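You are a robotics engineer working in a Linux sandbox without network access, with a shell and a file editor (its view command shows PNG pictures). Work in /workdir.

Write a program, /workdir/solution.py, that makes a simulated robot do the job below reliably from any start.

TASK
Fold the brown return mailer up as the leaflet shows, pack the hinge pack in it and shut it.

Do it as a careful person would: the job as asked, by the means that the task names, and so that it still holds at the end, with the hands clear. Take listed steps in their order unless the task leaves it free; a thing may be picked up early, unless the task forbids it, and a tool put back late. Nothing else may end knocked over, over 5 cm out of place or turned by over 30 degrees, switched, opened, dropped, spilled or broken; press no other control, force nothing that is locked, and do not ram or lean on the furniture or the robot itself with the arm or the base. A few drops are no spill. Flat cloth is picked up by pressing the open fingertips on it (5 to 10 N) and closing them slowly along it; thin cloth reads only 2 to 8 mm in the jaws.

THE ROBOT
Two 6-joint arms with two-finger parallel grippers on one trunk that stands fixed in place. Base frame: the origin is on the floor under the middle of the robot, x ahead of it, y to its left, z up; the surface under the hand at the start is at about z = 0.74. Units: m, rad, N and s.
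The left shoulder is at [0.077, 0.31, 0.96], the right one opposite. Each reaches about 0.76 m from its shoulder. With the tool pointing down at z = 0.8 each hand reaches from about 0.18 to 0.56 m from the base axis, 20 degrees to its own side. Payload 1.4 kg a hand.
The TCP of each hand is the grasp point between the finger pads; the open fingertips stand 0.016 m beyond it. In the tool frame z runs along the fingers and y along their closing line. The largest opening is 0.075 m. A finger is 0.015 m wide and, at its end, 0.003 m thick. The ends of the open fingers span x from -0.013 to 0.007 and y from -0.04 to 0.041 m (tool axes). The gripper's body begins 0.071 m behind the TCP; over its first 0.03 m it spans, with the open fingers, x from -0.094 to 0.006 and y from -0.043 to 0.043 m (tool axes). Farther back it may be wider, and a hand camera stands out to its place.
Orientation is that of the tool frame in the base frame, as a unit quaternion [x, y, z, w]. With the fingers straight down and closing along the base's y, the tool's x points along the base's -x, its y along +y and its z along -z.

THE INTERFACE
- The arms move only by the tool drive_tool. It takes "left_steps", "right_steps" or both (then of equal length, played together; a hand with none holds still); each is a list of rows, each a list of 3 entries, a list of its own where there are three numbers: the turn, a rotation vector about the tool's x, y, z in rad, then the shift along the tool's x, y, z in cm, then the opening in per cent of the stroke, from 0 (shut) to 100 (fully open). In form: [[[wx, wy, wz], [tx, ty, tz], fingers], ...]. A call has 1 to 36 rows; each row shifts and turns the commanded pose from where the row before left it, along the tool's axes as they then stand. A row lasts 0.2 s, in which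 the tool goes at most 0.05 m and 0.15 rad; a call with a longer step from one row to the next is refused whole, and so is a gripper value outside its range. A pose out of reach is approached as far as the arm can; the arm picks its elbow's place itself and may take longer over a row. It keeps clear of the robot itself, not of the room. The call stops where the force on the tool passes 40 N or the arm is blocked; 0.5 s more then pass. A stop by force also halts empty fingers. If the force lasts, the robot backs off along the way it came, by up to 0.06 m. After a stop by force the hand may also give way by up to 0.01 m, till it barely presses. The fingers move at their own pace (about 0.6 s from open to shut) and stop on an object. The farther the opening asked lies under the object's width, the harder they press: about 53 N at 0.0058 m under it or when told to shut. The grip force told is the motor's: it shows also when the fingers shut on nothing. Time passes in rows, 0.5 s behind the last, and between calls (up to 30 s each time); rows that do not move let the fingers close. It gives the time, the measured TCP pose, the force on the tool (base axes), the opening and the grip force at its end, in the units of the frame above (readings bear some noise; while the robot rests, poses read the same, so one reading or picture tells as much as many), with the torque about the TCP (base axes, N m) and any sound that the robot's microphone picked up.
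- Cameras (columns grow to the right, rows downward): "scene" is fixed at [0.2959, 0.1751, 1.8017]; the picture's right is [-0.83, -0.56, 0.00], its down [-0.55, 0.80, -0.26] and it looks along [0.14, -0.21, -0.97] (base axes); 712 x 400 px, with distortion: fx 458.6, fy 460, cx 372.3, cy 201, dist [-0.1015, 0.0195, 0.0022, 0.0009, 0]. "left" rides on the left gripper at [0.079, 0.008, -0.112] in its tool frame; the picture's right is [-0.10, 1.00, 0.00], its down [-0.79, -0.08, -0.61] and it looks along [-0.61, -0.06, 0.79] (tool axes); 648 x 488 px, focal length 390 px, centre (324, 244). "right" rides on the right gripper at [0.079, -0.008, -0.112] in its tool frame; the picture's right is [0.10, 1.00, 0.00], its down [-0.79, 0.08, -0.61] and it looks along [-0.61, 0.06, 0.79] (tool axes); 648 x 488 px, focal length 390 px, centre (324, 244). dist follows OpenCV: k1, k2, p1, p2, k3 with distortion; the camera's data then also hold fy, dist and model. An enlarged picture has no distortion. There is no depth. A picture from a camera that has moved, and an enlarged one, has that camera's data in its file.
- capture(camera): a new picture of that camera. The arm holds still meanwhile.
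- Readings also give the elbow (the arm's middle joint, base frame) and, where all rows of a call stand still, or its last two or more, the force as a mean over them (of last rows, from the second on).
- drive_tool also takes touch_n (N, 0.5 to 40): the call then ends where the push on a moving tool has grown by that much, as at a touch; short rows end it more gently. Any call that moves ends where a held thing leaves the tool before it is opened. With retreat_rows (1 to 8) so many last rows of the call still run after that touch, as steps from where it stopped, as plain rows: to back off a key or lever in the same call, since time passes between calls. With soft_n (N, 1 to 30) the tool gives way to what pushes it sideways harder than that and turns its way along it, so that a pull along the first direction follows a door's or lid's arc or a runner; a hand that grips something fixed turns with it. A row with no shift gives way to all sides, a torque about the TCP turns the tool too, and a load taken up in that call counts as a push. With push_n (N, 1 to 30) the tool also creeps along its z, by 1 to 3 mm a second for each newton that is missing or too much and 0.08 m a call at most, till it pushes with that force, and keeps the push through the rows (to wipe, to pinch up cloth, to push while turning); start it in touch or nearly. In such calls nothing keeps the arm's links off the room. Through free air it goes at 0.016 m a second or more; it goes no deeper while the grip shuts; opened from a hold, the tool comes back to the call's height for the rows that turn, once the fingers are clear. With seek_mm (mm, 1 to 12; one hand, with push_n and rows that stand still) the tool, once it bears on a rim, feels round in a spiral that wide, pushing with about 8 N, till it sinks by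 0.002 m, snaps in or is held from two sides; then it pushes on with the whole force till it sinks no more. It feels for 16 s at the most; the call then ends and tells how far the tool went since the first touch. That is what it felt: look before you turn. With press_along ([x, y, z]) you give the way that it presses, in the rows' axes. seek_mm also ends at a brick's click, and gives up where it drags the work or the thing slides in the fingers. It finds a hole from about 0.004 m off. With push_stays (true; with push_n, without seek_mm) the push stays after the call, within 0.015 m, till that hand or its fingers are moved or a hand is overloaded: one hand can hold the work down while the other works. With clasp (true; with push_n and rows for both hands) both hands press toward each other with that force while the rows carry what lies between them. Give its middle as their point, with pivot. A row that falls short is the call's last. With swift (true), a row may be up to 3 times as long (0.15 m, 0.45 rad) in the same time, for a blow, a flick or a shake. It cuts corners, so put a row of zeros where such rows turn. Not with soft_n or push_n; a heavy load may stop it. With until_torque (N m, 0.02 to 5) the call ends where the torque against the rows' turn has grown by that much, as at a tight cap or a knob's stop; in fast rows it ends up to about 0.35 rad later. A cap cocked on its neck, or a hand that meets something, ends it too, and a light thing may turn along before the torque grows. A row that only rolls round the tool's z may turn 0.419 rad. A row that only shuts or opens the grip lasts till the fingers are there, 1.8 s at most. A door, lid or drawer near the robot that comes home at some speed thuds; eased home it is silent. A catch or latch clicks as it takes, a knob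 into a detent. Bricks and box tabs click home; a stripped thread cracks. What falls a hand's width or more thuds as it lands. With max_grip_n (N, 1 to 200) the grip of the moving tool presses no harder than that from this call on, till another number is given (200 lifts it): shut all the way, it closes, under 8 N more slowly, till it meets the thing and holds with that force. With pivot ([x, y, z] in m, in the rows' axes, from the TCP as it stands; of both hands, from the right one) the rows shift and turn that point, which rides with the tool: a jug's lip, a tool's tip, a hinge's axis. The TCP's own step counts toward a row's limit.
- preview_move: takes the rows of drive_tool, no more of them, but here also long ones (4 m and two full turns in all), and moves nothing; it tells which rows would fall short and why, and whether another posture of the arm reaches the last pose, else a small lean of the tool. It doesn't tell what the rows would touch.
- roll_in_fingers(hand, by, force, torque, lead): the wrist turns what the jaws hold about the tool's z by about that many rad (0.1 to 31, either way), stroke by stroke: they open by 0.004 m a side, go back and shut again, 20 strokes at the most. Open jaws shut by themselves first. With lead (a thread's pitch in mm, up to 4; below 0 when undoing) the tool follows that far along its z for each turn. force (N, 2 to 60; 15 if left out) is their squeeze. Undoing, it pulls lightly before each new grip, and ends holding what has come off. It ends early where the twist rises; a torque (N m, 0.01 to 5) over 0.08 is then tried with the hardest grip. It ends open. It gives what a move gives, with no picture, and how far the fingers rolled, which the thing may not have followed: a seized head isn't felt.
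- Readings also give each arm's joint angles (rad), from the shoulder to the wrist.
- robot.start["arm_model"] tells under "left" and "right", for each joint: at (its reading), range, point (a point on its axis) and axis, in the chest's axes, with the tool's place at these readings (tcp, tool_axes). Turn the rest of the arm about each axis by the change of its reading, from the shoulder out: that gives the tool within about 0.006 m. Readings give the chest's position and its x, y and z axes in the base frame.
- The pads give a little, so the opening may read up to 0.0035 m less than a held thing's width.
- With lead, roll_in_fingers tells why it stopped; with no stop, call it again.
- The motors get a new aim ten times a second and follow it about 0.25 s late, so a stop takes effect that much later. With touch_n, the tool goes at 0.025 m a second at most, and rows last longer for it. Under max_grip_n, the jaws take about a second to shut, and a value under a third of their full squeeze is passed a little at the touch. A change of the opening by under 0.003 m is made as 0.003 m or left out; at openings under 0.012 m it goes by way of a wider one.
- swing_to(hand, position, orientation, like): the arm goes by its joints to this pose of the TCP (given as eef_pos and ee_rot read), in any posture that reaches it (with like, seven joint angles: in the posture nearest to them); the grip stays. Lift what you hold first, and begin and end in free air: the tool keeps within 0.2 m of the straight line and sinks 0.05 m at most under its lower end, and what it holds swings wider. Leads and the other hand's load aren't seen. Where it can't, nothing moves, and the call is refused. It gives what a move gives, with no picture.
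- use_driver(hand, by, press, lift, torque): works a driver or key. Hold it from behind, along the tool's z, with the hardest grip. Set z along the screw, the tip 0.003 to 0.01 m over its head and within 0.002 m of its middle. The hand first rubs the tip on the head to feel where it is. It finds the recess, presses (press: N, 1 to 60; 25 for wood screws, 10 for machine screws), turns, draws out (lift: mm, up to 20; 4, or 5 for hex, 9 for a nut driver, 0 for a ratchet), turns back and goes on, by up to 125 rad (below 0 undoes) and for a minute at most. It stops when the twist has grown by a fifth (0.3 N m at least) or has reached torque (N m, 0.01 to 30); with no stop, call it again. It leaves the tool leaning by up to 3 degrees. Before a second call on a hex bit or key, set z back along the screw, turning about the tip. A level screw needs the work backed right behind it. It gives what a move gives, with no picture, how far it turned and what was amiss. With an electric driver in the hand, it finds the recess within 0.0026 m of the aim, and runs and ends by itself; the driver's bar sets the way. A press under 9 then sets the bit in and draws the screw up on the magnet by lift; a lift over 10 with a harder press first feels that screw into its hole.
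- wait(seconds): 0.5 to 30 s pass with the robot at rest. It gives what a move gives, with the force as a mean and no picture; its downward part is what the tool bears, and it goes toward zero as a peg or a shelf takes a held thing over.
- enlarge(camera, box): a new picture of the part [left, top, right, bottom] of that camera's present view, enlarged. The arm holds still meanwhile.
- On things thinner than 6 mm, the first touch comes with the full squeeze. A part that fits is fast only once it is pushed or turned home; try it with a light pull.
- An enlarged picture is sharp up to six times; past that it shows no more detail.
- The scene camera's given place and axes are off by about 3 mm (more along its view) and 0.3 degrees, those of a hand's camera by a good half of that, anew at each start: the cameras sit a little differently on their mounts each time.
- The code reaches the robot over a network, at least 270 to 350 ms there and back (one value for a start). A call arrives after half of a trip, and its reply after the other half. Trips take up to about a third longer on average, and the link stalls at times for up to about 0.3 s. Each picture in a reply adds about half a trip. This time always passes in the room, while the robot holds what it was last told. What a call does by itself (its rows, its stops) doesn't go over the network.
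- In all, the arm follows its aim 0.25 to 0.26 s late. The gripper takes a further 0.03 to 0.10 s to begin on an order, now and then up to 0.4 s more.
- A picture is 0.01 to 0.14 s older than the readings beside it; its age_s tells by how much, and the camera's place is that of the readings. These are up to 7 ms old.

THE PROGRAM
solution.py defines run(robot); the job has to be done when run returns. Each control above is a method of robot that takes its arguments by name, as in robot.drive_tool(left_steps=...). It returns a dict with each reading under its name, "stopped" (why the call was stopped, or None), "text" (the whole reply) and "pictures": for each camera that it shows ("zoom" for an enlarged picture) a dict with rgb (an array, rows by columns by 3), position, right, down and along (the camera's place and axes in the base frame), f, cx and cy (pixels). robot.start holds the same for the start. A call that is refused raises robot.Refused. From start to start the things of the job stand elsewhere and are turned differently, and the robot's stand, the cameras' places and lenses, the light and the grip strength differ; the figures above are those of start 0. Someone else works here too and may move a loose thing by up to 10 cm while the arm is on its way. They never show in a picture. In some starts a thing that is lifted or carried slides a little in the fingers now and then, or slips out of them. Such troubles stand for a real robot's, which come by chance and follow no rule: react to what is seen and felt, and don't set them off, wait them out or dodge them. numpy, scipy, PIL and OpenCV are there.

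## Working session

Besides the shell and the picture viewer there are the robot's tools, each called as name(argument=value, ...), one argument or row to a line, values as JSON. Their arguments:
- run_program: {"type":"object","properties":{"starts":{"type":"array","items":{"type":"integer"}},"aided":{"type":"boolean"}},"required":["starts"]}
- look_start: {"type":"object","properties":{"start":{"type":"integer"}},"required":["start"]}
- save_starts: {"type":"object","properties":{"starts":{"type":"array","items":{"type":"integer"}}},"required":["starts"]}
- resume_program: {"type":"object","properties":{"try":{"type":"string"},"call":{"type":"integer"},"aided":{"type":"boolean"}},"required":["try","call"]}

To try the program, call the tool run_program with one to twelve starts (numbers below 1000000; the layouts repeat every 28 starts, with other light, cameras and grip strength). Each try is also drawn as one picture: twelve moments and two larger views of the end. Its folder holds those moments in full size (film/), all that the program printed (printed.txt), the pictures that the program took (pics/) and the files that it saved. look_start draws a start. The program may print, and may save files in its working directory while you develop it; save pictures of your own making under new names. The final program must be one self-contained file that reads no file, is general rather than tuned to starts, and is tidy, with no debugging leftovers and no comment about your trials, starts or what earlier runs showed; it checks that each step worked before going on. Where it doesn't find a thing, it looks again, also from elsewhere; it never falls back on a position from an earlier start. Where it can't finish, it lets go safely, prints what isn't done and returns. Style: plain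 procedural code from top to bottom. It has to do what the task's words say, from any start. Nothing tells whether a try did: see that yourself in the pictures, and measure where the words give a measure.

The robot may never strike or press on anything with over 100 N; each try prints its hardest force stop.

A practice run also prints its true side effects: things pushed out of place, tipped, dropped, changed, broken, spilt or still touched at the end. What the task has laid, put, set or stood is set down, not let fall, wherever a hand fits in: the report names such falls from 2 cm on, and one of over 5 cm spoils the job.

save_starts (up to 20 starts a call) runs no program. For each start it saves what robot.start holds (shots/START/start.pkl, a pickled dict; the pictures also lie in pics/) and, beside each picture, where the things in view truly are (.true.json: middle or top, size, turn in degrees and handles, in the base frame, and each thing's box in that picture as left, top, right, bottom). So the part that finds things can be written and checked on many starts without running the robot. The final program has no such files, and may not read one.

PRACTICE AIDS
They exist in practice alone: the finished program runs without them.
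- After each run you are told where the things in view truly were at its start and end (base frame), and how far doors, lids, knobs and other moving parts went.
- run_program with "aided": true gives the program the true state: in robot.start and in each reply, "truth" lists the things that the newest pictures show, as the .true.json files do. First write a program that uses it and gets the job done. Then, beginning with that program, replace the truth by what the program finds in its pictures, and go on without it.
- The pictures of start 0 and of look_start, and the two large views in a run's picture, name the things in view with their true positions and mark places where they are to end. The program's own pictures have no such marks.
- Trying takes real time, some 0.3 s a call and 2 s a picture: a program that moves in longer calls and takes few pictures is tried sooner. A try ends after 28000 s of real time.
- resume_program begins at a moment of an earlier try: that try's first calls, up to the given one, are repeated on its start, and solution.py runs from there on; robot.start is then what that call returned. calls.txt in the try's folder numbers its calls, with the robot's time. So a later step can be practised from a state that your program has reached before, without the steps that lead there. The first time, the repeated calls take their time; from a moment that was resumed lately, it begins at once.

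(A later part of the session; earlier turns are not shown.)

View /workdir/runs/084_start1003/film.png

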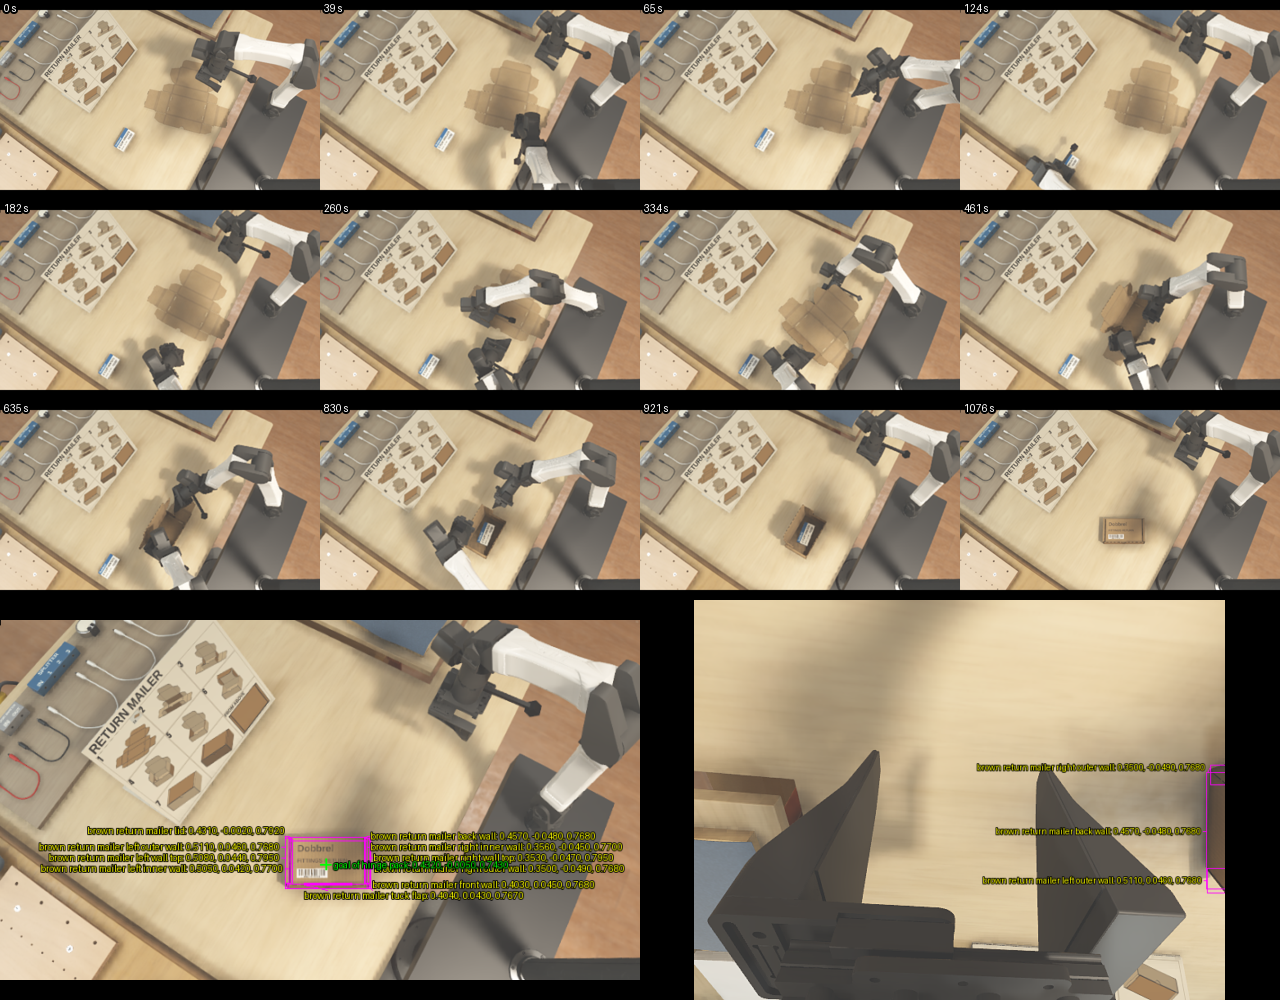

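```bash
cd /workdir; cp w/final.py w/good_084.py; w/sol "tries=4"; python3 -c "print([(n,n%28) for n in (67,68,70,71,73,74,75)])"
```

```text
[(67, 11), (68, 12), (70, 14), (71, 15), (73, 17), (74, 18), (75, 19)]
```

run_program(
  starts=[67,68,70,71,73,74,75],
  aided=true,
)

```text
start 67: the program ran to its end; ended at 932 s after 466 calls; force stops 0; side effects: none; picture: runs/085_start67/film.png
truly, at the start (base frame, m): brown return mailer middle [0.389, -0.239, 0.741], turned 33.0 degrees; hinge pack middle [0.556, -0.007, 0.753], turned -88.0 degrees; brown return mailer inside top [0.387, -0.236, 0.743], turned 33.0 degrees; brown return mailer left outer wall middle [0.289, -0.305, 0.741], turned to -0.0 degrees (shut 90.0, open 0.0); brown return mailer left wall top middle [0.264, -0.321, 0.741], turned to 0.0 degrees (shut 90.0, open 0.0); brown return mailer left front ear middle [0.338, -0.367, 0.741], turned to -0.0 degrees (shut 90.0, open 0.0); brown return mailer left inner wall middle [0.239, -0.337, 0.741], turned to 0.0 degrees (shut 90.0, open 0.0); brown return mailer left back ear middle [0.251, -0.235, 0.741], turned to 0.0 degrees (shut 90.0, open 0.0); brown return mailer front wall middle [0.433, -0.306, 0.741], turned to 0.0 degrees (shut 90.0, open 0.0); brown return mailer back wall middle [0.345, -0.171, 0.741], turned to -0.0 degrees (shut 90.0, open 0.0); brown return mailer left lid wing middle [0.217, -0.16, 0.741], turned to 0.0 degrees (shut 90.0, open 0.0); brown return mailer lid middle [0.302, -0.105, 0.741], turned to -0.0 degrees (shut 90.0, open 0.0); brown return mailer right outer wall middle [0.49, -0.173, 0.741], turned to -0.0 degrees (shut 90.0, open 0.0); brown return mailer right front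 ear middle [0.528, -0.243, 0.741], turned to -0.0 degrees (shut 90.0, open 0.0); brown return mailer right back ear middle [0.441, -0.111, 0.741], turned to 0.0 degrees (shut 90.0, open 0.0); brown return mailer right wall top middle [0.515, -0.157, 0.741], turned to 0.0 degrees (shut 90.0, open 0.0)
truly, at the end (base frame, m): brown return mailer middle [0.405, 0.007, 0.741], turned -89.0 degrees; hinge pack middle [0.713, 0.171, 0.753], turned -29.0 degrees; brown return mailer inside top [0.409, 0.007, 0.743], turned -89.0 degrees; brown return mailer left lid wing middle [0.46, 0.109, 0.848], turned to 1.1 degrees (shut 90.0, open 0.0); brown return mailer left wall top middle [0.404, 0.098, 0.795], turned to 81.3 degrees (shut 90.0, open 0.0); brown return mailer left outer wall middle [0.404, 0.101, 0.768], turned to 89.5 degrees (shut 90.0, open 0.0); brown return mailer right lid wing middle [0.463, -0.093, 0.848], turned to 0.9 degrees (shut 90.0, open 0.0); brown return mailer right wall top middle [0.406, -0.083, 0.795], turned to 79.6 degrees (shut 90.0, open 0.0); brown return mailer left inner wall middle [0.404, 0.094, 0.77], turned to 97.8 degrees (shut 90.0, open 0.0); brown return mailer right outer wall middle [0.407, -0.086, 0.768], turned to 89.6 degrees (shut 90.0, open 0.0); brown return mailer right inner wall middle [0.406, -0.079, 0.77], turned to 99.5 degrees (shut 90.0, open 0.0); brown return mailer front wall middle [0.351, 0.007, 0.768], turned to 89.3 degrees (shut 90.0, open 0.0); brown return mailer tuck flap middle [0.464, 0.008, 0.922], turned to -0.0 degrees (shut 90.0, open 0.0); brown return mailer lid middle [0.462, 0.008, 0.847], turned to -0.6 degrees (shut 90.0, open 0.0)
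truly, parts that move: brown return mailer left outer wall turns from 90 (shut) to 0 (open) degrees: -0 at the start, -0 to 90.6 on the way, 89.5 at the end; brown return mailer left wall top turns from 90 (shut) to 0 (open) degrees: 0 at the start, 0 to 94.8 on the way, 81.3 at the end; brown return mailer left front ear turns from 90 (shut) to 0 (open) degrees: -0 at the start, -0 to 166.6 on the way, 89.5 at the end; brown return mailer left inner wall turns from 90 (shut) to 0 (open) degrees: 0 at the start, 0 to 109.5 on the way, 97.8 at the end; brown return mailer left back ear turns from 90 (shut) to 0 (open) degrees: 0 at the start, -21.6 to 144.7 on the way, 89.5 at the end; brown return mailer front wall turns from 90 (shut) to 0 (open) degrees: 0 at the start, -0.1 to 114.4 on the way, 89.3 at the end; brown return mailer back wall turns from 90 (shut) to 0 (open) degrees: -0 at the start, -0.1 to 145.6 on the way, 88.9 at the end; brown return mailer left lid wing turns from 90 (shut) to 0 (open) degrees: 0 at the start, 0 to 6.7 on the way, 1.1 at the end
TROUBLE 5 the hinge pack lies out of reach
TROUBLE 5 the hinge pack lies out of reach
TROUBLE 5 the hinge pack lies out of reach
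TROUBLE 5 the hinge pack lies out of reach

start 68: the program ran to its end; ended at 1263 s after 643 calls; force stops 2, the hardest at 44 N; side effects: none; picture: runs/085_start68/film.png
truly, at the start (base frame, m): brown return mailer middle [0.476, -0.219, 0.741], turned -23.0 degrees; hinge pack middle [0.686, 0.05, 0.753], turned -89.0 degrees; brown return mailer inside top [0.478, -0.215, 0.743], turned -23.0 degrees; brown return mailer left front ear middle [0.341, -0.247, 0.741], turned to -0.0 degrees (shut 90.0, open 0.0); brown return mailer left wall top middle [0.339, -0.159, 0.741], turned to 0.0 degrees (shut 90.0, open 0.0); brown return mailer left outer wall middle [0.366, -0.171, 0.741], turned to -0.0 degrees (shut 90.0, open 0.0); brown return mailer left inner wall middle [0.312, -0.148, 0.741], turned to 0.0 degrees (shut 90.0, open 0.0); brown return mailer front wall middle [0.444, -0.293, 0.741], turned to 0.0 degrees (shut 90.0, open 0.0); brown return mailer left back ear middle [0.404, -0.101, 0.741], turned to 0.0 degrees (shut 90.0, open 0.0); brown return mailer back wall middle [0.508, -0.145, 0.741], turned to -0.0 degrees (shut 90.0, open 0.0); brown return mailer right front ear middle [0.549, -0.337, 0.741], turned to -0.0 degrees (shut 90.0, open 0.0); brown return mailer left lid wing middle [0.447, -0.032, 0.741], turned to 0.0 degrees (shut 90.0, open 0.0); brown return mailer right outer wall middle [0.586, -0.267, 0.741], turned to -0.0 degrees (shut 90.0, open 0.0); brown return mailer lid middle [0.54, -0.073, 0.741], turned to -0.0 degrees (shut 90.0, open 0.0); brown return mailer right wall top middle [0.614, -0.279, 0.741], turned to 0.0 degrees (shut 90.0, open 0.0); brown return mailer right back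 ear middle [0.612, -0.192, 0.741], turned to 0.0 degrees (shut 90.0, open 0.0)
truly, at the end (base frame, m): brown return mailer middle [0.432, -0.005, 0.741], turned -149.0 degrees; hinge pack middle [0.44, -0.03, 0.756], turned -149.0 degrees; brown return mailer inside top [0.434, -0.009, 0.743], turned -149.0 degrees; brown return mailer right wall top middle [0.355, -0.051, 0.795], turned to 78.9 degrees (shut 90.0, open 0.0); brown return mailer right outer wall middle [0.352, -0.053, 0.768], turned to 89.6 degrees (shut 90.0, open 0.0); brown return mailer right inner wall middle [0.358, -0.049, 0.77], turned to 100.2 degrees (shut 90.0, open 0.0); brown return mailer right lid wing middle [0.361, -0.048, 0.773], turned to 88.8 degrees (shut 90.0, open 0.0); brown return mailer front wall middle [0.404, 0.041, 0.768], turned to 89.1 degrees (shut 90.0, open 0.0); brown return mailer back wall middle [0.459, -0.051, 0.768], turned to 91.3 degrees (shut 90.0, open 0.0); brown return mailer tuck flap middle [0.406, 0.039, 0.767], turned to 88.3 degrees (shut 90.0, open 0.0); brown return mailer lid middle [0.432, -0.006, 0.792], turned to 91.2 degrees (shut 90.0, open 0.0); brown return mailer left wall top middle [0.51, 0.041, 0.795], turned to 77.9 degrees (shut 90.0, open 0.0)
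truly, parts that move: brown return mailer left front ear turns from 90 (shut) to 0 (open) degrees: -0 at the start, -0 to 161.6 on the way, 89.5 at the end; brown return mailer left wall top turns from 90 (shut) to 0 (open) degrees: 0 at the start, -0.1 to 81.3 on the way, 77.9 at the end; brown return mailer left outer wall turns from 90 (shut) to 0 (open) degrees: -0 at the start, -0.1 to 90.7 on the way, 89.6 at the end; brown return mailer left inner wall turns from 90 (shut) to 0 (open) degrees: 0 at the start, 0 to 107.7 on the way, 101.1 at the end; brown return mailer front wall turns from 90 (shut) to 0 (open) degrees: 0 at the start, -0.1 to 113.9 on the way, 89.1 at the end; brown return mailer left back ear turns from 90 (shut) to 0 (open) degrees: 0 at the start, -16 to 147.5 on the way, 89.5 at the end; brown return mailer back wall turns from 90 (shut) to 0 (open) degrees: -0 at the start, -0 to 143.5 on the way, 91.3 at the end; brown return mailer right front ear turns from 90 (shut) to 0 (open) degrees: -0 at the start, -0 to 170.3 on the way, 89.5 at the end
TROUBLE 5 a move was cut short
TROUBLE 5 a move was cut short
DONE

start 70: the program ran to its end; ended at 1220 s after 617 calls; force stops 0; side effects: none; picture: runs/085_start70/film.png
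truly, at the start (base frame, m): brown return mailer middle [0.454, -0.196, 0.741], turned 112.0 degrees; hinge pack middle [0.576, 0.103, 0.753], turned -93.0 degrees; brown return mailer inside top [0.45, -0.198, 0.743], turned 112.0 degrees; brown return mailer lid middle [0.305, -0.255, 0.741], turned to -0.0 degrees (shut 90.0, open 0.0); brown return mailer left lid wing middle [0.342, -0.35, 0.741], turned to 0.0 degrees (shut 90.0, open 0.0); brown return mailer back wall middle [0.379, -0.226, 0.741], turned to -0.0 degrees (shut 90.0, open 0.0); brown return mailer left back ear middle [0.422, -0.331, 0.741], turned to 0.0 degrees (shut 90.0, open 0.0); brown return mailer tuck flap middle [0.236, -0.283, 0.741], turned to -0.0 degrees (shut 90.0, open 0.0); brown return mailer right lid wing middle [0.267, -0.162, 0.741], turned to 0.0 degrees (shut 90.0, open 0.0); brown return mailer left outer wall middle [0.498, -0.308, 0.741], turned to -0.0 degrees (shut 90.0, open 0.0); brown return mailer right back ear middle [0.338, -0.12, 0.741], turned to 0.0 degrees (shut 90.0, open 0.0); brown return mailer left wall top middle [0.509, -0.336, 0.741], turned to 0.0 degrees (shut 90.0, open 0.0); brown return mailer left inner wall middle [0.52, -0.363, 0.741], turned to 0.0 degrees (shut 90.0, open 0.0); brown return mailer right outer wall middle [0.409, -0.085, 0.741], turned to -0.0 degrees (shut 90.0, open 0.0); brown return mailer front wall middle [0.528, -0.167, 0.741], turned to 0.0 degrees (shut 90.0, open 0.0); brown return mailer left front ear middle [0.569, -0.272, 0.741], turned to -0.0 degrees (shut 90.0, open 0.0)
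truly, at the end (base frame, m): brown return mailer middle [0.434, 0.006, 0.741], turned -150.0 degrees; hinge pack middle [0.44, -0.021, 0.756], turned -150.0 degrees; brown return mailer inside top [0.436, 0.002, 0.743], turned -150.0 degrees; brown return mailer right wall top middle [0.356, -0.039, 0.795], turned to 78.6 degrees (shut 90.0, open 0.0); brown return mailer right outer wall middle [0.353, -0.041, 0.768], turned to 89.6 degrees (shut 90.0, open 0.0); brown return mailer right inner wall middle [0.359, -0.037, 0.77], turned to 100.5 degrees (shut 90.0, open 0.0); brown return mailer right lid wing middle [0.363, -0.036, 0.773], turned to 88.8 degrees (shut 90.0, open 0.0); brown return mailer front wall middle [0.407, 0.053, 0.768], turned to 89.2 degrees (shut 90.0, open 0.0); brown return mailer tuck flap middle [0.409, 0.05, 0.767], turned to 88.3 degrees (shut 90.0, open 0.0); brown return mailer back wall middle [0.461, -0.041, 0.768], turned to 91.3 degrees (shut 90.0, open 0.0); brown return mailer left wall top middle [0.513, 0.051, 0.795], turned to 81.8 degrees (shut 90.0, open 0.0); brown return mailer lid middle [0.435, 0.005, 0.792], turned to 91.2 degrees (shut 90.0, open 0.0); brown return mailer left lid wing middle [0.506, 0.046, 0.773], turned to 88.8 degrees (shut 90.0, open 0.0); brown return mailer left inner wall middle [0.509, 0.049, 0.769], turned to 97.4 degrees (shut 90.0, open 0.0); brown return mailer left outer wall middle [0.515, 0.052, 0.768], turned to 89.5 degrees (shut 90.0, open 0.0)
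truly, parts that move: brown return mailer lid turns from 90 (shut) to 0 (open) degrees: -0 at the start, -1.3 to 91.2 on the way, 91.2 at the end; brown return mailer left lid wing turns from 90 (shut) to 0 (open) degrees: 0 at the start, 0 to 143.9 on the way, 88.8 at the end; brown return mailer back wall turns from 90 (shut) to 0 (open) degrees: -0 at the start, -0 to 148 on the way, 91.3 at the end; brown return mailer left back ear turns from 90 (shut) to 0 (open) degrees: 0 at the start, -27.8 to 147.4 on the way, 89.5 at the end; brown return mailer tuck flap turns from 90 (shut) to 0 (open) degrees: -0 at the start, -4.2 to 115.9 on the way, 88.3 at the end; brown return mailer right lid wing turns from 90 (shut) to 0 (open) degrees: 0 at the start, -0.9 to 141.9 on the way, 88.8 at the end; brown return mailer left outer wall turns from 90 (shut) to 0 (open) degrees: -0 at the start, -0 to 90.6 on the way, 89.5 at the end; brown return mailer right back ear turns from 90 (shut) to 0 (open) degrees: 0 at the start, -27.8 to 156.2 on the way, 89.5 at the end
DONE

start 71: the program ran to its end; ended at 1229 s after 610 calls; force stops 0; side effects: none; picture: runs/085_start71/film.png
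truly, at the start (base frame, m): brown return mailer middle [0.377, -0.048, 0.741], turned -76.0 degrees; hinge pack middle [0.546, 0.208, 0.753], turned -90.0 degrees; brown return mailer inside top [0.381, -0.047, 0.743], turned -76.0 degrees; brown return mailer front wall middle [0.299, -0.067, 0.741], turned to 0.0 degrees (shut 90.0, open 0.0); brown return mailer right front ear middle [0.327, -0.177, 0.741], turned to -0.0 degrees (shut 90.0, open 0.0); brown return mailer right outer wall middle [0.406, -0.164, 0.741], turned to -0.0 degrees (shut 90.0, open 0.0); brown return mailer right wall top middle [0.413, -0.193, 0.741], turned to 0.0 degrees (shut 90.0, open 0.0); brown return mailer right inner wall middle [0.42, -0.222, 0.741], turned to 0.0 degrees (shut 90.0, open 0.0); brown return mailer right back ear middle [0.481, -0.139, 0.741], turned to 0.0 degrees (shut 90.0, open 0.0); brown return mailer back wall middle [0.456, -0.029, 0.741], turned to -0.0 degrees (shut 90.0, open 0.0); brown return mailer left front ear middle [0.274, 0.044, 0.741], turned to -0.0 degrees (shut 90.0, open 0.0); brown return mailer left outer wall middle [0.349, 0.069, 0.741], turned to -0.0 degrees (shut 90.0, open 0.0); brown return mailer left wall top middle [0.342, 0.098, 0.741], turned to 0.0 degrees (shut 90.0, open 0.0); brown return mailer left back ear middle [0.428, 0.081, 0.741], turned to 0.0 degrees (shut 90.0, open 0.0); brown return mailer right lid wing middle [0.557, -0.108, 0.741], turned to 0.0 degrees (shut 90.0, open 0.0); brown return mailer lid middle [0.532, -0.01, 0.741], turned to -0.0 degrees (shut 90.0, open 0.0)
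truly, at the end (base frame, m): brown return mailer middle [0.443, -0.002, 0.741], turned -149.0 degrees; hinge pack middle [0.455, -0.025, 0.756], turned -149.0 degrees; brown return mailer inside top [0.445, -0.006, 0.743], turned -149.0 degrees; brown return mailer right wall top middle [0.366, -0.048, 0.795], turned to 79.8 degrees (shut 90.0, open 0.0); brown return mailer right outer wall middle [0.363, -0.05, 0.768], turned to 89.6 degrees (shut 90.0, open 0.0); brown return mailer right inner wall middle [0.369, -0.047, 0.77], turned to 99.3 degrees (shut 90.0, open 0.0); brown return mailer right lid wing middle [0.373, -0.044, 0.774], turned to 88.8 degrees (shut 90.0, open 0.0); brown return mailer front wall middle [0.415, 0.045, 0.768], turned to 89.1 degrees (shut 90.0, open 0.0); brown return mailer tuck flap middle [0.417, 0.042, 0.768], turned to 89.0 degrees (shut 90.0, open 0.0); brown return mailer back wall middle [0.471, -0.048, 0.768], turned to 91.3 degrees (shut 90.0, open 0.0); seat cover middle [0.612, -0.669, 0.798], its own corners [[0.482, -0.786, 0.799], [0.73, -0.791, 0.799], [0.737, -0.559, 0.799], [0.489, -0.554, 0.799]], 100% lying open; stool seat board middle [0.61, -0.67, 0.789], turned 0.0 degrees; brown return mailer lid middle [0.443, -0.002, 0.793], turned to 90.5 degrees (shut 90.0, open 0.0); brown return mailer left wall top middle [0.521, 0.044, 0.795], turned to 79.1 degrees (shut 90.0, open 0.0)
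truly, parts that move: brown return mailer front wall turns from 90 (shut) to 0 (open) degrees: 0 at the start, -0.1 to 113.6 on the way, 89.1 at the end; brown return mailer right front ear turns from 90 (shut) to 0 (open) degrees: -0 at the start, -0 to 165.3 on the way, 89.5 at the end; brown return mailer right outer wall turns from 90 (shut) to 0 (open) degrees: -0 at the start, -0 to 90.5 on the way, 89.6 at the end; brown return mailer right wall top turns from 90 (shut) to 0 (open) degrees: 0 at the start, 0 to 99.5 on the way, 79.8 at the end; brown return mailer right inner wall turns from 90 (shut) to 0 (open) degrees: 0 at the start, 0 to 109.6 on the way, 99.3 at the end; brown return mailer right back ear turns from 90 (shut) to 0 (open) degrees: 0 at the start, -17 to 155.8 on the way, 89.5 at the end; brown return mailer back wall turns from 90 (shut) to 0 (open) degrees: -0 at the start, -0 to 143.8 on the way, 91.3 at the end; brown return mailer left front ear turns from 90 (shut) to 0 (open) degrees: -0 at the start, -0 to 167.3 on the way, 89.5 at the end
DONE

start 73: the program ran to its end; ended at 1165 s after 588 calls; force stops 1, the hardest at 40 N; side effects: none; picture: runs/085_start73/film.png
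truly, at the start (base frame, m): brown return mailer middle [0.403, -0.254, 0.741], turned -107.0 degrees; hinge pack middle [0.555, 0.013, 0.753], turned -88.0 degrees; brown return mailer inside top [0.407, -0.255, 0.743], turned -107.0 degrees; brown return mailer right wall top middle [0.359, -0.398, 0.741], turned to 0.0 degrees (shut 90.0, open 0.0); brown return mailer right inner wall middle [0.351, -0.426, 0.741], turned to 0.0 degrees (shut 90.0, open 0.0); brown return mailer right outer wall middle [0.368, -0.369, 0.741], turned to -0.0 degrees (shut 90.0, open 0.0); brown return mailer right front ear middle [0.294, -0.34, 0.741], turned to -0.0 degrees (shut 90.0, open 0.0); brown return mailer right back ear middle [0.446, -0.386, 0.741], turned to 0.0 degrees (shut 90.0, open 0.0); brown return mailer front wall middle [0.327, -0.231, 0.741], turned to 0.0 degrees (shut 90.0, open 0.0); brown return mailer right lid wing middle [0.527, -0.398, 0.741], turned to 0.0 degrees (shut 90.0, open 0.0); brown return mailer back wall middle [0.48, -0.278, 0.741], turned to -0.0 degrees (shut 90.0, open 0.0); brown return mailer lid middle [0.556, -0.301, 0.741], turned to -0.0 degrees (shut 90.0, open 0.0); brown return mailer left outer wall middle [0.438, -0.14, 0.741], turned to -0.0 degrees (shut 90.0, open 0.0); brown return mailer left front ear middle [0.361, -0.123, 0.741], turned to -0.0 degrees (shut 90.0, open 0.0); brown return mailer left back ear middle [0.512, -0.169, 0.741], turned to 0.0 degrees (shut 90.0, open 0.0); brown return mailer tuck flap middle [0.628, -0.323, 0.741], turned to -0.0 degrees (shut 90.0, open 0.0)
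truly, at the end (base frame, m): brown return mailer middle [0.425, -0.008, 0.741], turned -149.0 degrees; hinge pack middle [0.438, -0.03, 0.756], turned -149.0 degrees; brown return mailer inside top [0.427, -0.011, 0.743], turned -149.0 degrees; brown return mailer right wall top middle [0.347, -0.054, 0.795], turned to 77.9 degrees (shut 90.0, open 0.0); brown return mailer right outer wall middle [0.344, -0.056, 0.768], turned to 89.6 degrees (shut 90.0, open 0.0); brown return mailer right inner wall middle [0.351, -0.052, 0.77], turned to 101.2 degrees (shut 90.0, open 0.0); brown return mailer right lid wing middle [0.354, -0.05, 0.773], turned to 88.8 degrees (shut 90.0, open 0.0); brown return mailer right front ear middle [0.332, -0.027, 0.767], turned to 89.5 degrees (shut 90.0, open 0.0); brown return mailer front wall middle [0.397, 0.039, 0.768], turned to 89.2 degrees (shut 90.0, open 0.0); brown return mailer back wall middle [0.452, -0.054, 0.768], turned to 91.3 degrees (shut 90.0, open 0.0); brown return mailer tuck flap middle [0.399, 0.036, 0.767], turned to 88.4 degrees (shut 90.0, open 0.0); brown return mailer lid middle [0.425, -0.008, 0.792], turned to 91.1 degrees (shut 90.0, open 0.0); brown return mailer left wall top middle [0.502, 0.038, 0.795], turned to 80.8 degrees (shut 90.0, open 0.0)
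truly, parts that move: brown return mailer right wall top turns from 90 (shut) to 0 (open) degrees: 0 at the start, -0.2 to 99.2 on the way, 77.9 at the end; brown return mailer right inner wall turns from 90 (shut) to 0 (open) degrees: 0 at the start, -0.1 to 106.3 on the way, 101.2 at the end; brown return mailer right outer wall turns from 90 (shut) to 0 (open) degrees: -0 at the start, -0 to 90.5 on the way, 89.6 at the end; brown return mailer right front ear turns from 90 (shut) to 0 (open) degrees: -0 at the start, -0 to 170.5 on the way, 89.5 at the end; brown return mailer right back ear turns from 90 (shut) to 0 (open) degrees: 0 at the start, -15 to 154.6 on the way, 89.5 at the end; brown return mailer front wall turns from 90 (shut) to 0 (open) degrees: 0 at the start, 0 to 114.3 on the way, 89.2 at the end; brown return mailer right lid wing turns from 90 (shut) to 0 (open) degrees: 0 at the start, -0.1 to 142.8 on the way, 88.8 at the end; brown return mailer back wall turns from 90 (shut) to 0 (open) degrees: -0 at the start, -0 to 143.2 on the way, 91.3 at the end
DONE

start 74: the program ran to its end; ended at 1088 s after 555 calls; force stops 0; side effects: none; picture: runs/085_start74/film.png
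truly, at the start (base frame, m): brown return mailer middle [0.424, -0.098, 0.741], turned -37.0 degrees; hinge pack middle [0.628, 0.188, 0.753], turned -91.0 degrees; brown return mailer inside top [0.426, -0.095, 0.743], turned -37.0 degrees; brown return mailer left front ear middle [0.285, -0.093, 0.741], turned to -0.0 degrees (shut 90.0, open 0.0); brown return mailer front wall middle [0.375, -0.162, 0.741], turned to 0.0 degrees (shut 90.0, open 0.0); brown return mailer left outer wall middle [0.328, -0.026, 0.741], turned to 0.0 degrees (shut 90.0, open 0.0); brown return mailer left wall top middle [0.304, -0.008, 0.741], turned to -0.0 degrees (shut 90.0, open 0.0); brown return mailer left inner wall middle [0.281, 0.01, 0.741], turned to -0.0 degrees (shut 90.0, open 0.0); brown return mailer right front ear middle [0.466, -0.23, 0.741], turned to -0.0 degrees (shut 90.0, open 0.0); brown return mailer left back ear middle [0.381, 0.033, 0.741], turned to 0.0 degrees (shut 90.0, open 0.0); brown return mailer back wall middle [0.472, -0.034, 0.741], turned to -0.0 degrees (shut 90.0, open 0.0); brown return mailer right outer wall middle [0.519, -0.171, 0.741], turned to 0.0 degrees (shut 90.0, open 0.0); brown return mailer right wall top middle [0.543, -0.189, 0.741], turned to 0.0 degrees (shut 90.0, open 0.0); brown return mailer right inner wall middle [0.566, -0.206, 0.741], turned to 0.0 degrees (shut 90.0, open 0.0); brown return mailer right back ear middle [0.562, -0.103, 0.741], turned to 0.0 degrees (shut 90.0, open 0.0); brown return mailer left lid wing middle [0.44, 0.091, 0.741], turned to 0.0 degrees (shut 90.0, open 0.0)
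truly, at the end (base frame, m): brown return mailer middle [0.432, 0.008, 0.741], turned -148.0 degrees; hinge pack middle [0.443, -0.015, 0.756], turned -148.0 degrees; brown return mailer inside top [0.434, 0.005, 0.743], turned -148.0 degrees; brown return mailer right wall top middle [0.356, -0.039, 0.795], turned to 79.4 degrees (shut 90.0, open 0.0); brown return mailer right outer wall middle [0.353, -0.041, 0.768], turned to 89.6 degrees (shut 90.0, open 0.0); brown return mailer front wall middle [0.404, 0.054, 0.768], turned to 89.1 degrees (shut 90.0, open 0.0); brown return mailer right inner wall middle [0.359, -0.037, 0.77], turned to 99.7 degrees (shut 90.0, open 0.0); brown return mailer right lid wing middle [0.362, -0.035, 0.773], turned to 88.8 degrees (shut 90.0, open 0.0); brown return mailer tuck flap middle [0.405, 0.052, 0.767], turned to 88.4 degrees (shut 90.0, open 0.0); brown return mailer back wall middle [0.46, -0.037, 0.768], turned to 91.4 degrees (shut 90.0, open 0.0); brown return mailer left wall top middle [0.509, 0.056, 0.795], turned to 81.1 degrees (shut 90.0, open 0.0); brown return mailer left lid wing middle [0.502, 0.051, 0.773], turned to 88.8 degrees (shut 90.0, open 0.0); brown return mailer left inner wall middle [0.506, 0.054, 0.77], turned to 98.0 degrees (shut 90.0, open 0.0); brown return mailer left outer wall middle [0.512, 0.057, 0.768], turned to 89.5 degrees (shut 90.0, open 0.0); brown return mailer lid middle [0.432, 0.008, 0.792], turned to 91.1 degrees (shut 90.0, open 0.0)
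truly, parts that move: brown return mailer left front ear turns from 90 (shut) to 0 (open) degrees: -0 at the start, -0 to 171.6 on the way, 89.5 at the end; brown return mailer front wall turns from 90 (shut) to 0 (open) degrees: 0 at the start, 0 to 114 on the way, 89.1 at the end; brown return mailer left outer wall turns from 90 (shut) to 0 (open) degrees: 0 at the start, 0 to 90.6 on the way, 89.5 at the end; brown return mailer left wall top turns from 90 (shut) to 0 (open) degrees: -0 at the start, -0 to 93.5 on the way, 81.1 at the end; brown return mailer left inner wall turns from 90 (shut) to 0 (open) degrees: -0 at the start, -0 to 106.4 on the way, 98 at the end; brown return mailer right front ear turns from 90 (shut) to 0 (open) degrees: -0 at the start, -0 to 165.5 on the way, 89.5 at the end; brown return mailer left back ear turns from 90 (shut) to 0 (open) degrees: 0 at the start, -18.5 to 145.5 on the way, 89.5 at the end; brown return mailer back wall turns from 90 (shut) to 0 (open) degrees: -0 at the start, -0.1 to 144.4 on the way, 91.4 at the end
DONE

start 75: the program ran to its end; ended at 1135 s after 581 calls; force stops 0; side effects: none; picture: runs/085_start75/film.png
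truly, at the start (base frame, m): brown return mailer middle [0.447, -0.061, 0.741], turned -97.0 degrees; hinge pack middle [0.587, 0.161, 0.753], turned -89.0 degrees; brown return mailer inside top [0.451, -0.062, 0.743], turned -97.0 degrees; brown return mailer right front ear middle [0.356, -0.165, 0.741], turned to -0.0 degrees (shut 90.0, open 0.0); brown return mailer front wall middle [0.368, -0.052, 0.741], turned to -0.0 degrees (shut 90.0, open 0.0); brown return mailer right outer wall middle [0.434, -0.18, 0.741], turned to 0.0 degrees (shut 90.0, open 0.0); brown return mailer right wall top middle [0.43, -0.21, 0.741], turned to 0.0 degrees (shut 90.0, open 0.0); brown return mailer right inner wall middle [0.427, -0.239, 0.741], turned to 0.0 degrees (shut 90.0, open 0.0); brown return mailer left front ear middle [0.382, 0.061, 0.741], turned to -0.0 degrees (shut 90.0, open 0.0); brown return mailer right back ear middle [0.513, -0.183, 0.741], turned to 0.0 degrees (shut 90.0, open 0.0); brown return mailer back wall middle [0.528, -0.07, 0.741], turned to -0.0 degrees (shut 90.0, open 0.0); brown return mailer left outer wall middle [0.461, 0.058, 0.741], turned to -0.0 degrees (shut 90.0, open 0.0); brown return mailer left wall top middle [0.465, 0.088, 0.741], turned to 0.0 degrees (shut 90.0, open 0.0); brown return mailer left back ear middle [0.539, 0.042, 0.741], turned to 0.0 degrees (shut 90.0, open 0.0); brown return mailer left inner wall middle [0.468, 0.117, 0.741], turned to 0.0 degrees (shut 90.0, open 0.0); brown return mailer right lid wing middle [0.595, -0.18, 0.741], turned to 0.0 degrees (shut 90.0, open 0.0)
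truly, at the end (base frame, m): brown return mailer middle [0.435, -0.006, 0.741], turned -150.0 degrees; hinge pack middle [0.448, -0.028, 0.756], turned -150.0 degrees; brown return mailer inside top [0.437, -0.009, 0.743], turned -150.0 degrees; brown return mailer right wall top middle [0.356, -0.051, 0.795], turned to 80.0 degrees (shut 90.0, open 0.0); brown return mailer right outer wall middle [0.354, -0.053, 0.768], turned to 89.6 degrees (shut 90.0, open 0.0); brown return mailer right inner wall middle [0.36, -0.049, 0.77], turned to 99.1 degrees (shut 90.0, open 0.0); brown return mailer right lid wing middle [0.363, -0.047, 0.773], turned to 88.8 degrees (shut 90.0, open 0.0); brown return mailer front wall middle [0.407, 0.041, 0.768], turned to 89.2 degrees (shut 90.0, open 0.0); brown return mailer tuck flap middle [0.409, 0.039, 0.767], turned to 88.3 degrees (shut 90.0, open 0.0); brown return mailer back wall middle [0.461, -0.052, 0.768], turned to 91.3 degrees (shut 90.0, open 0.0); seat cover middle [0.612, -0.669, 0.798], its own corners [[0.482, -0.786, 0.799], [0.73, -0.791, 0.799], [0.737, -0.559, 0.799], [0.489, -0.554, 0.799]], 100% lying open; stool seat board middle [0.61, -0.67, 0.789], turned 0.0 degrees; brown return mailer left wall top middle [0.513, 0.04, 0.795], turned to 79.8 degrees (shut 90.0, open 0.0); brown return mailer lid middle [0.435, -0.006, 0.792], turned to 91.3 degrees (shut 90.0, open 0.0); brown return mailer left lid wing middle [0.506, 0.035, 0.773], turned to 88.8 degrees (shut 90.0, open 0.0); brown return mailer left inner wall middle [0.509, 0.038, 0.77], turned to 99.3 degrees (shut 90.0, open 0.0)
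truly, parts that move: brown return mailer right front ear turns from 90 (shut) to 0 (open) degrees: -0 at the start, -0 to 168.5 on the way, 89.5 at the end; brown return mailer front wall turns from 90 (shut) to 0 (open) degrees: -0 at the start, -0.1 to 114.6 on the way, 89.2 at the end; brown return mailer right outer wall turns from 90 (shut) to 0 (open) degrees: 0 at the start, 0 to 90.5 on the way, 89.6 at the end; brown return mailer right wall top turns from 90 (shut) to 0 (open) degrees: 0 at the start, 0 to 99.3 on the way, 80 at the end; brown return mailer right inner wall turns from 90 (shut) to 0 (open) degrees: 0 at the start, 0 to 103.9 on the way, 99.1 at the end; brown return mailer left front ear turns from 90 (shut) to 0 (open) degrees: -0 at the start, -0 to 167.7 on the way, 89.5 at the end; brown return mailer right back ear turns from 90 (shut) to 0 (open) degrees: 0 at the start, -16.7 to 153.1 on the way, 89.5 at the end; brown return mailer back wall turns from 90 (shut) to 0 (open) degrees: -0 at the start, -0 to 143.7 on the way, 91.3 at the end
DONE
```

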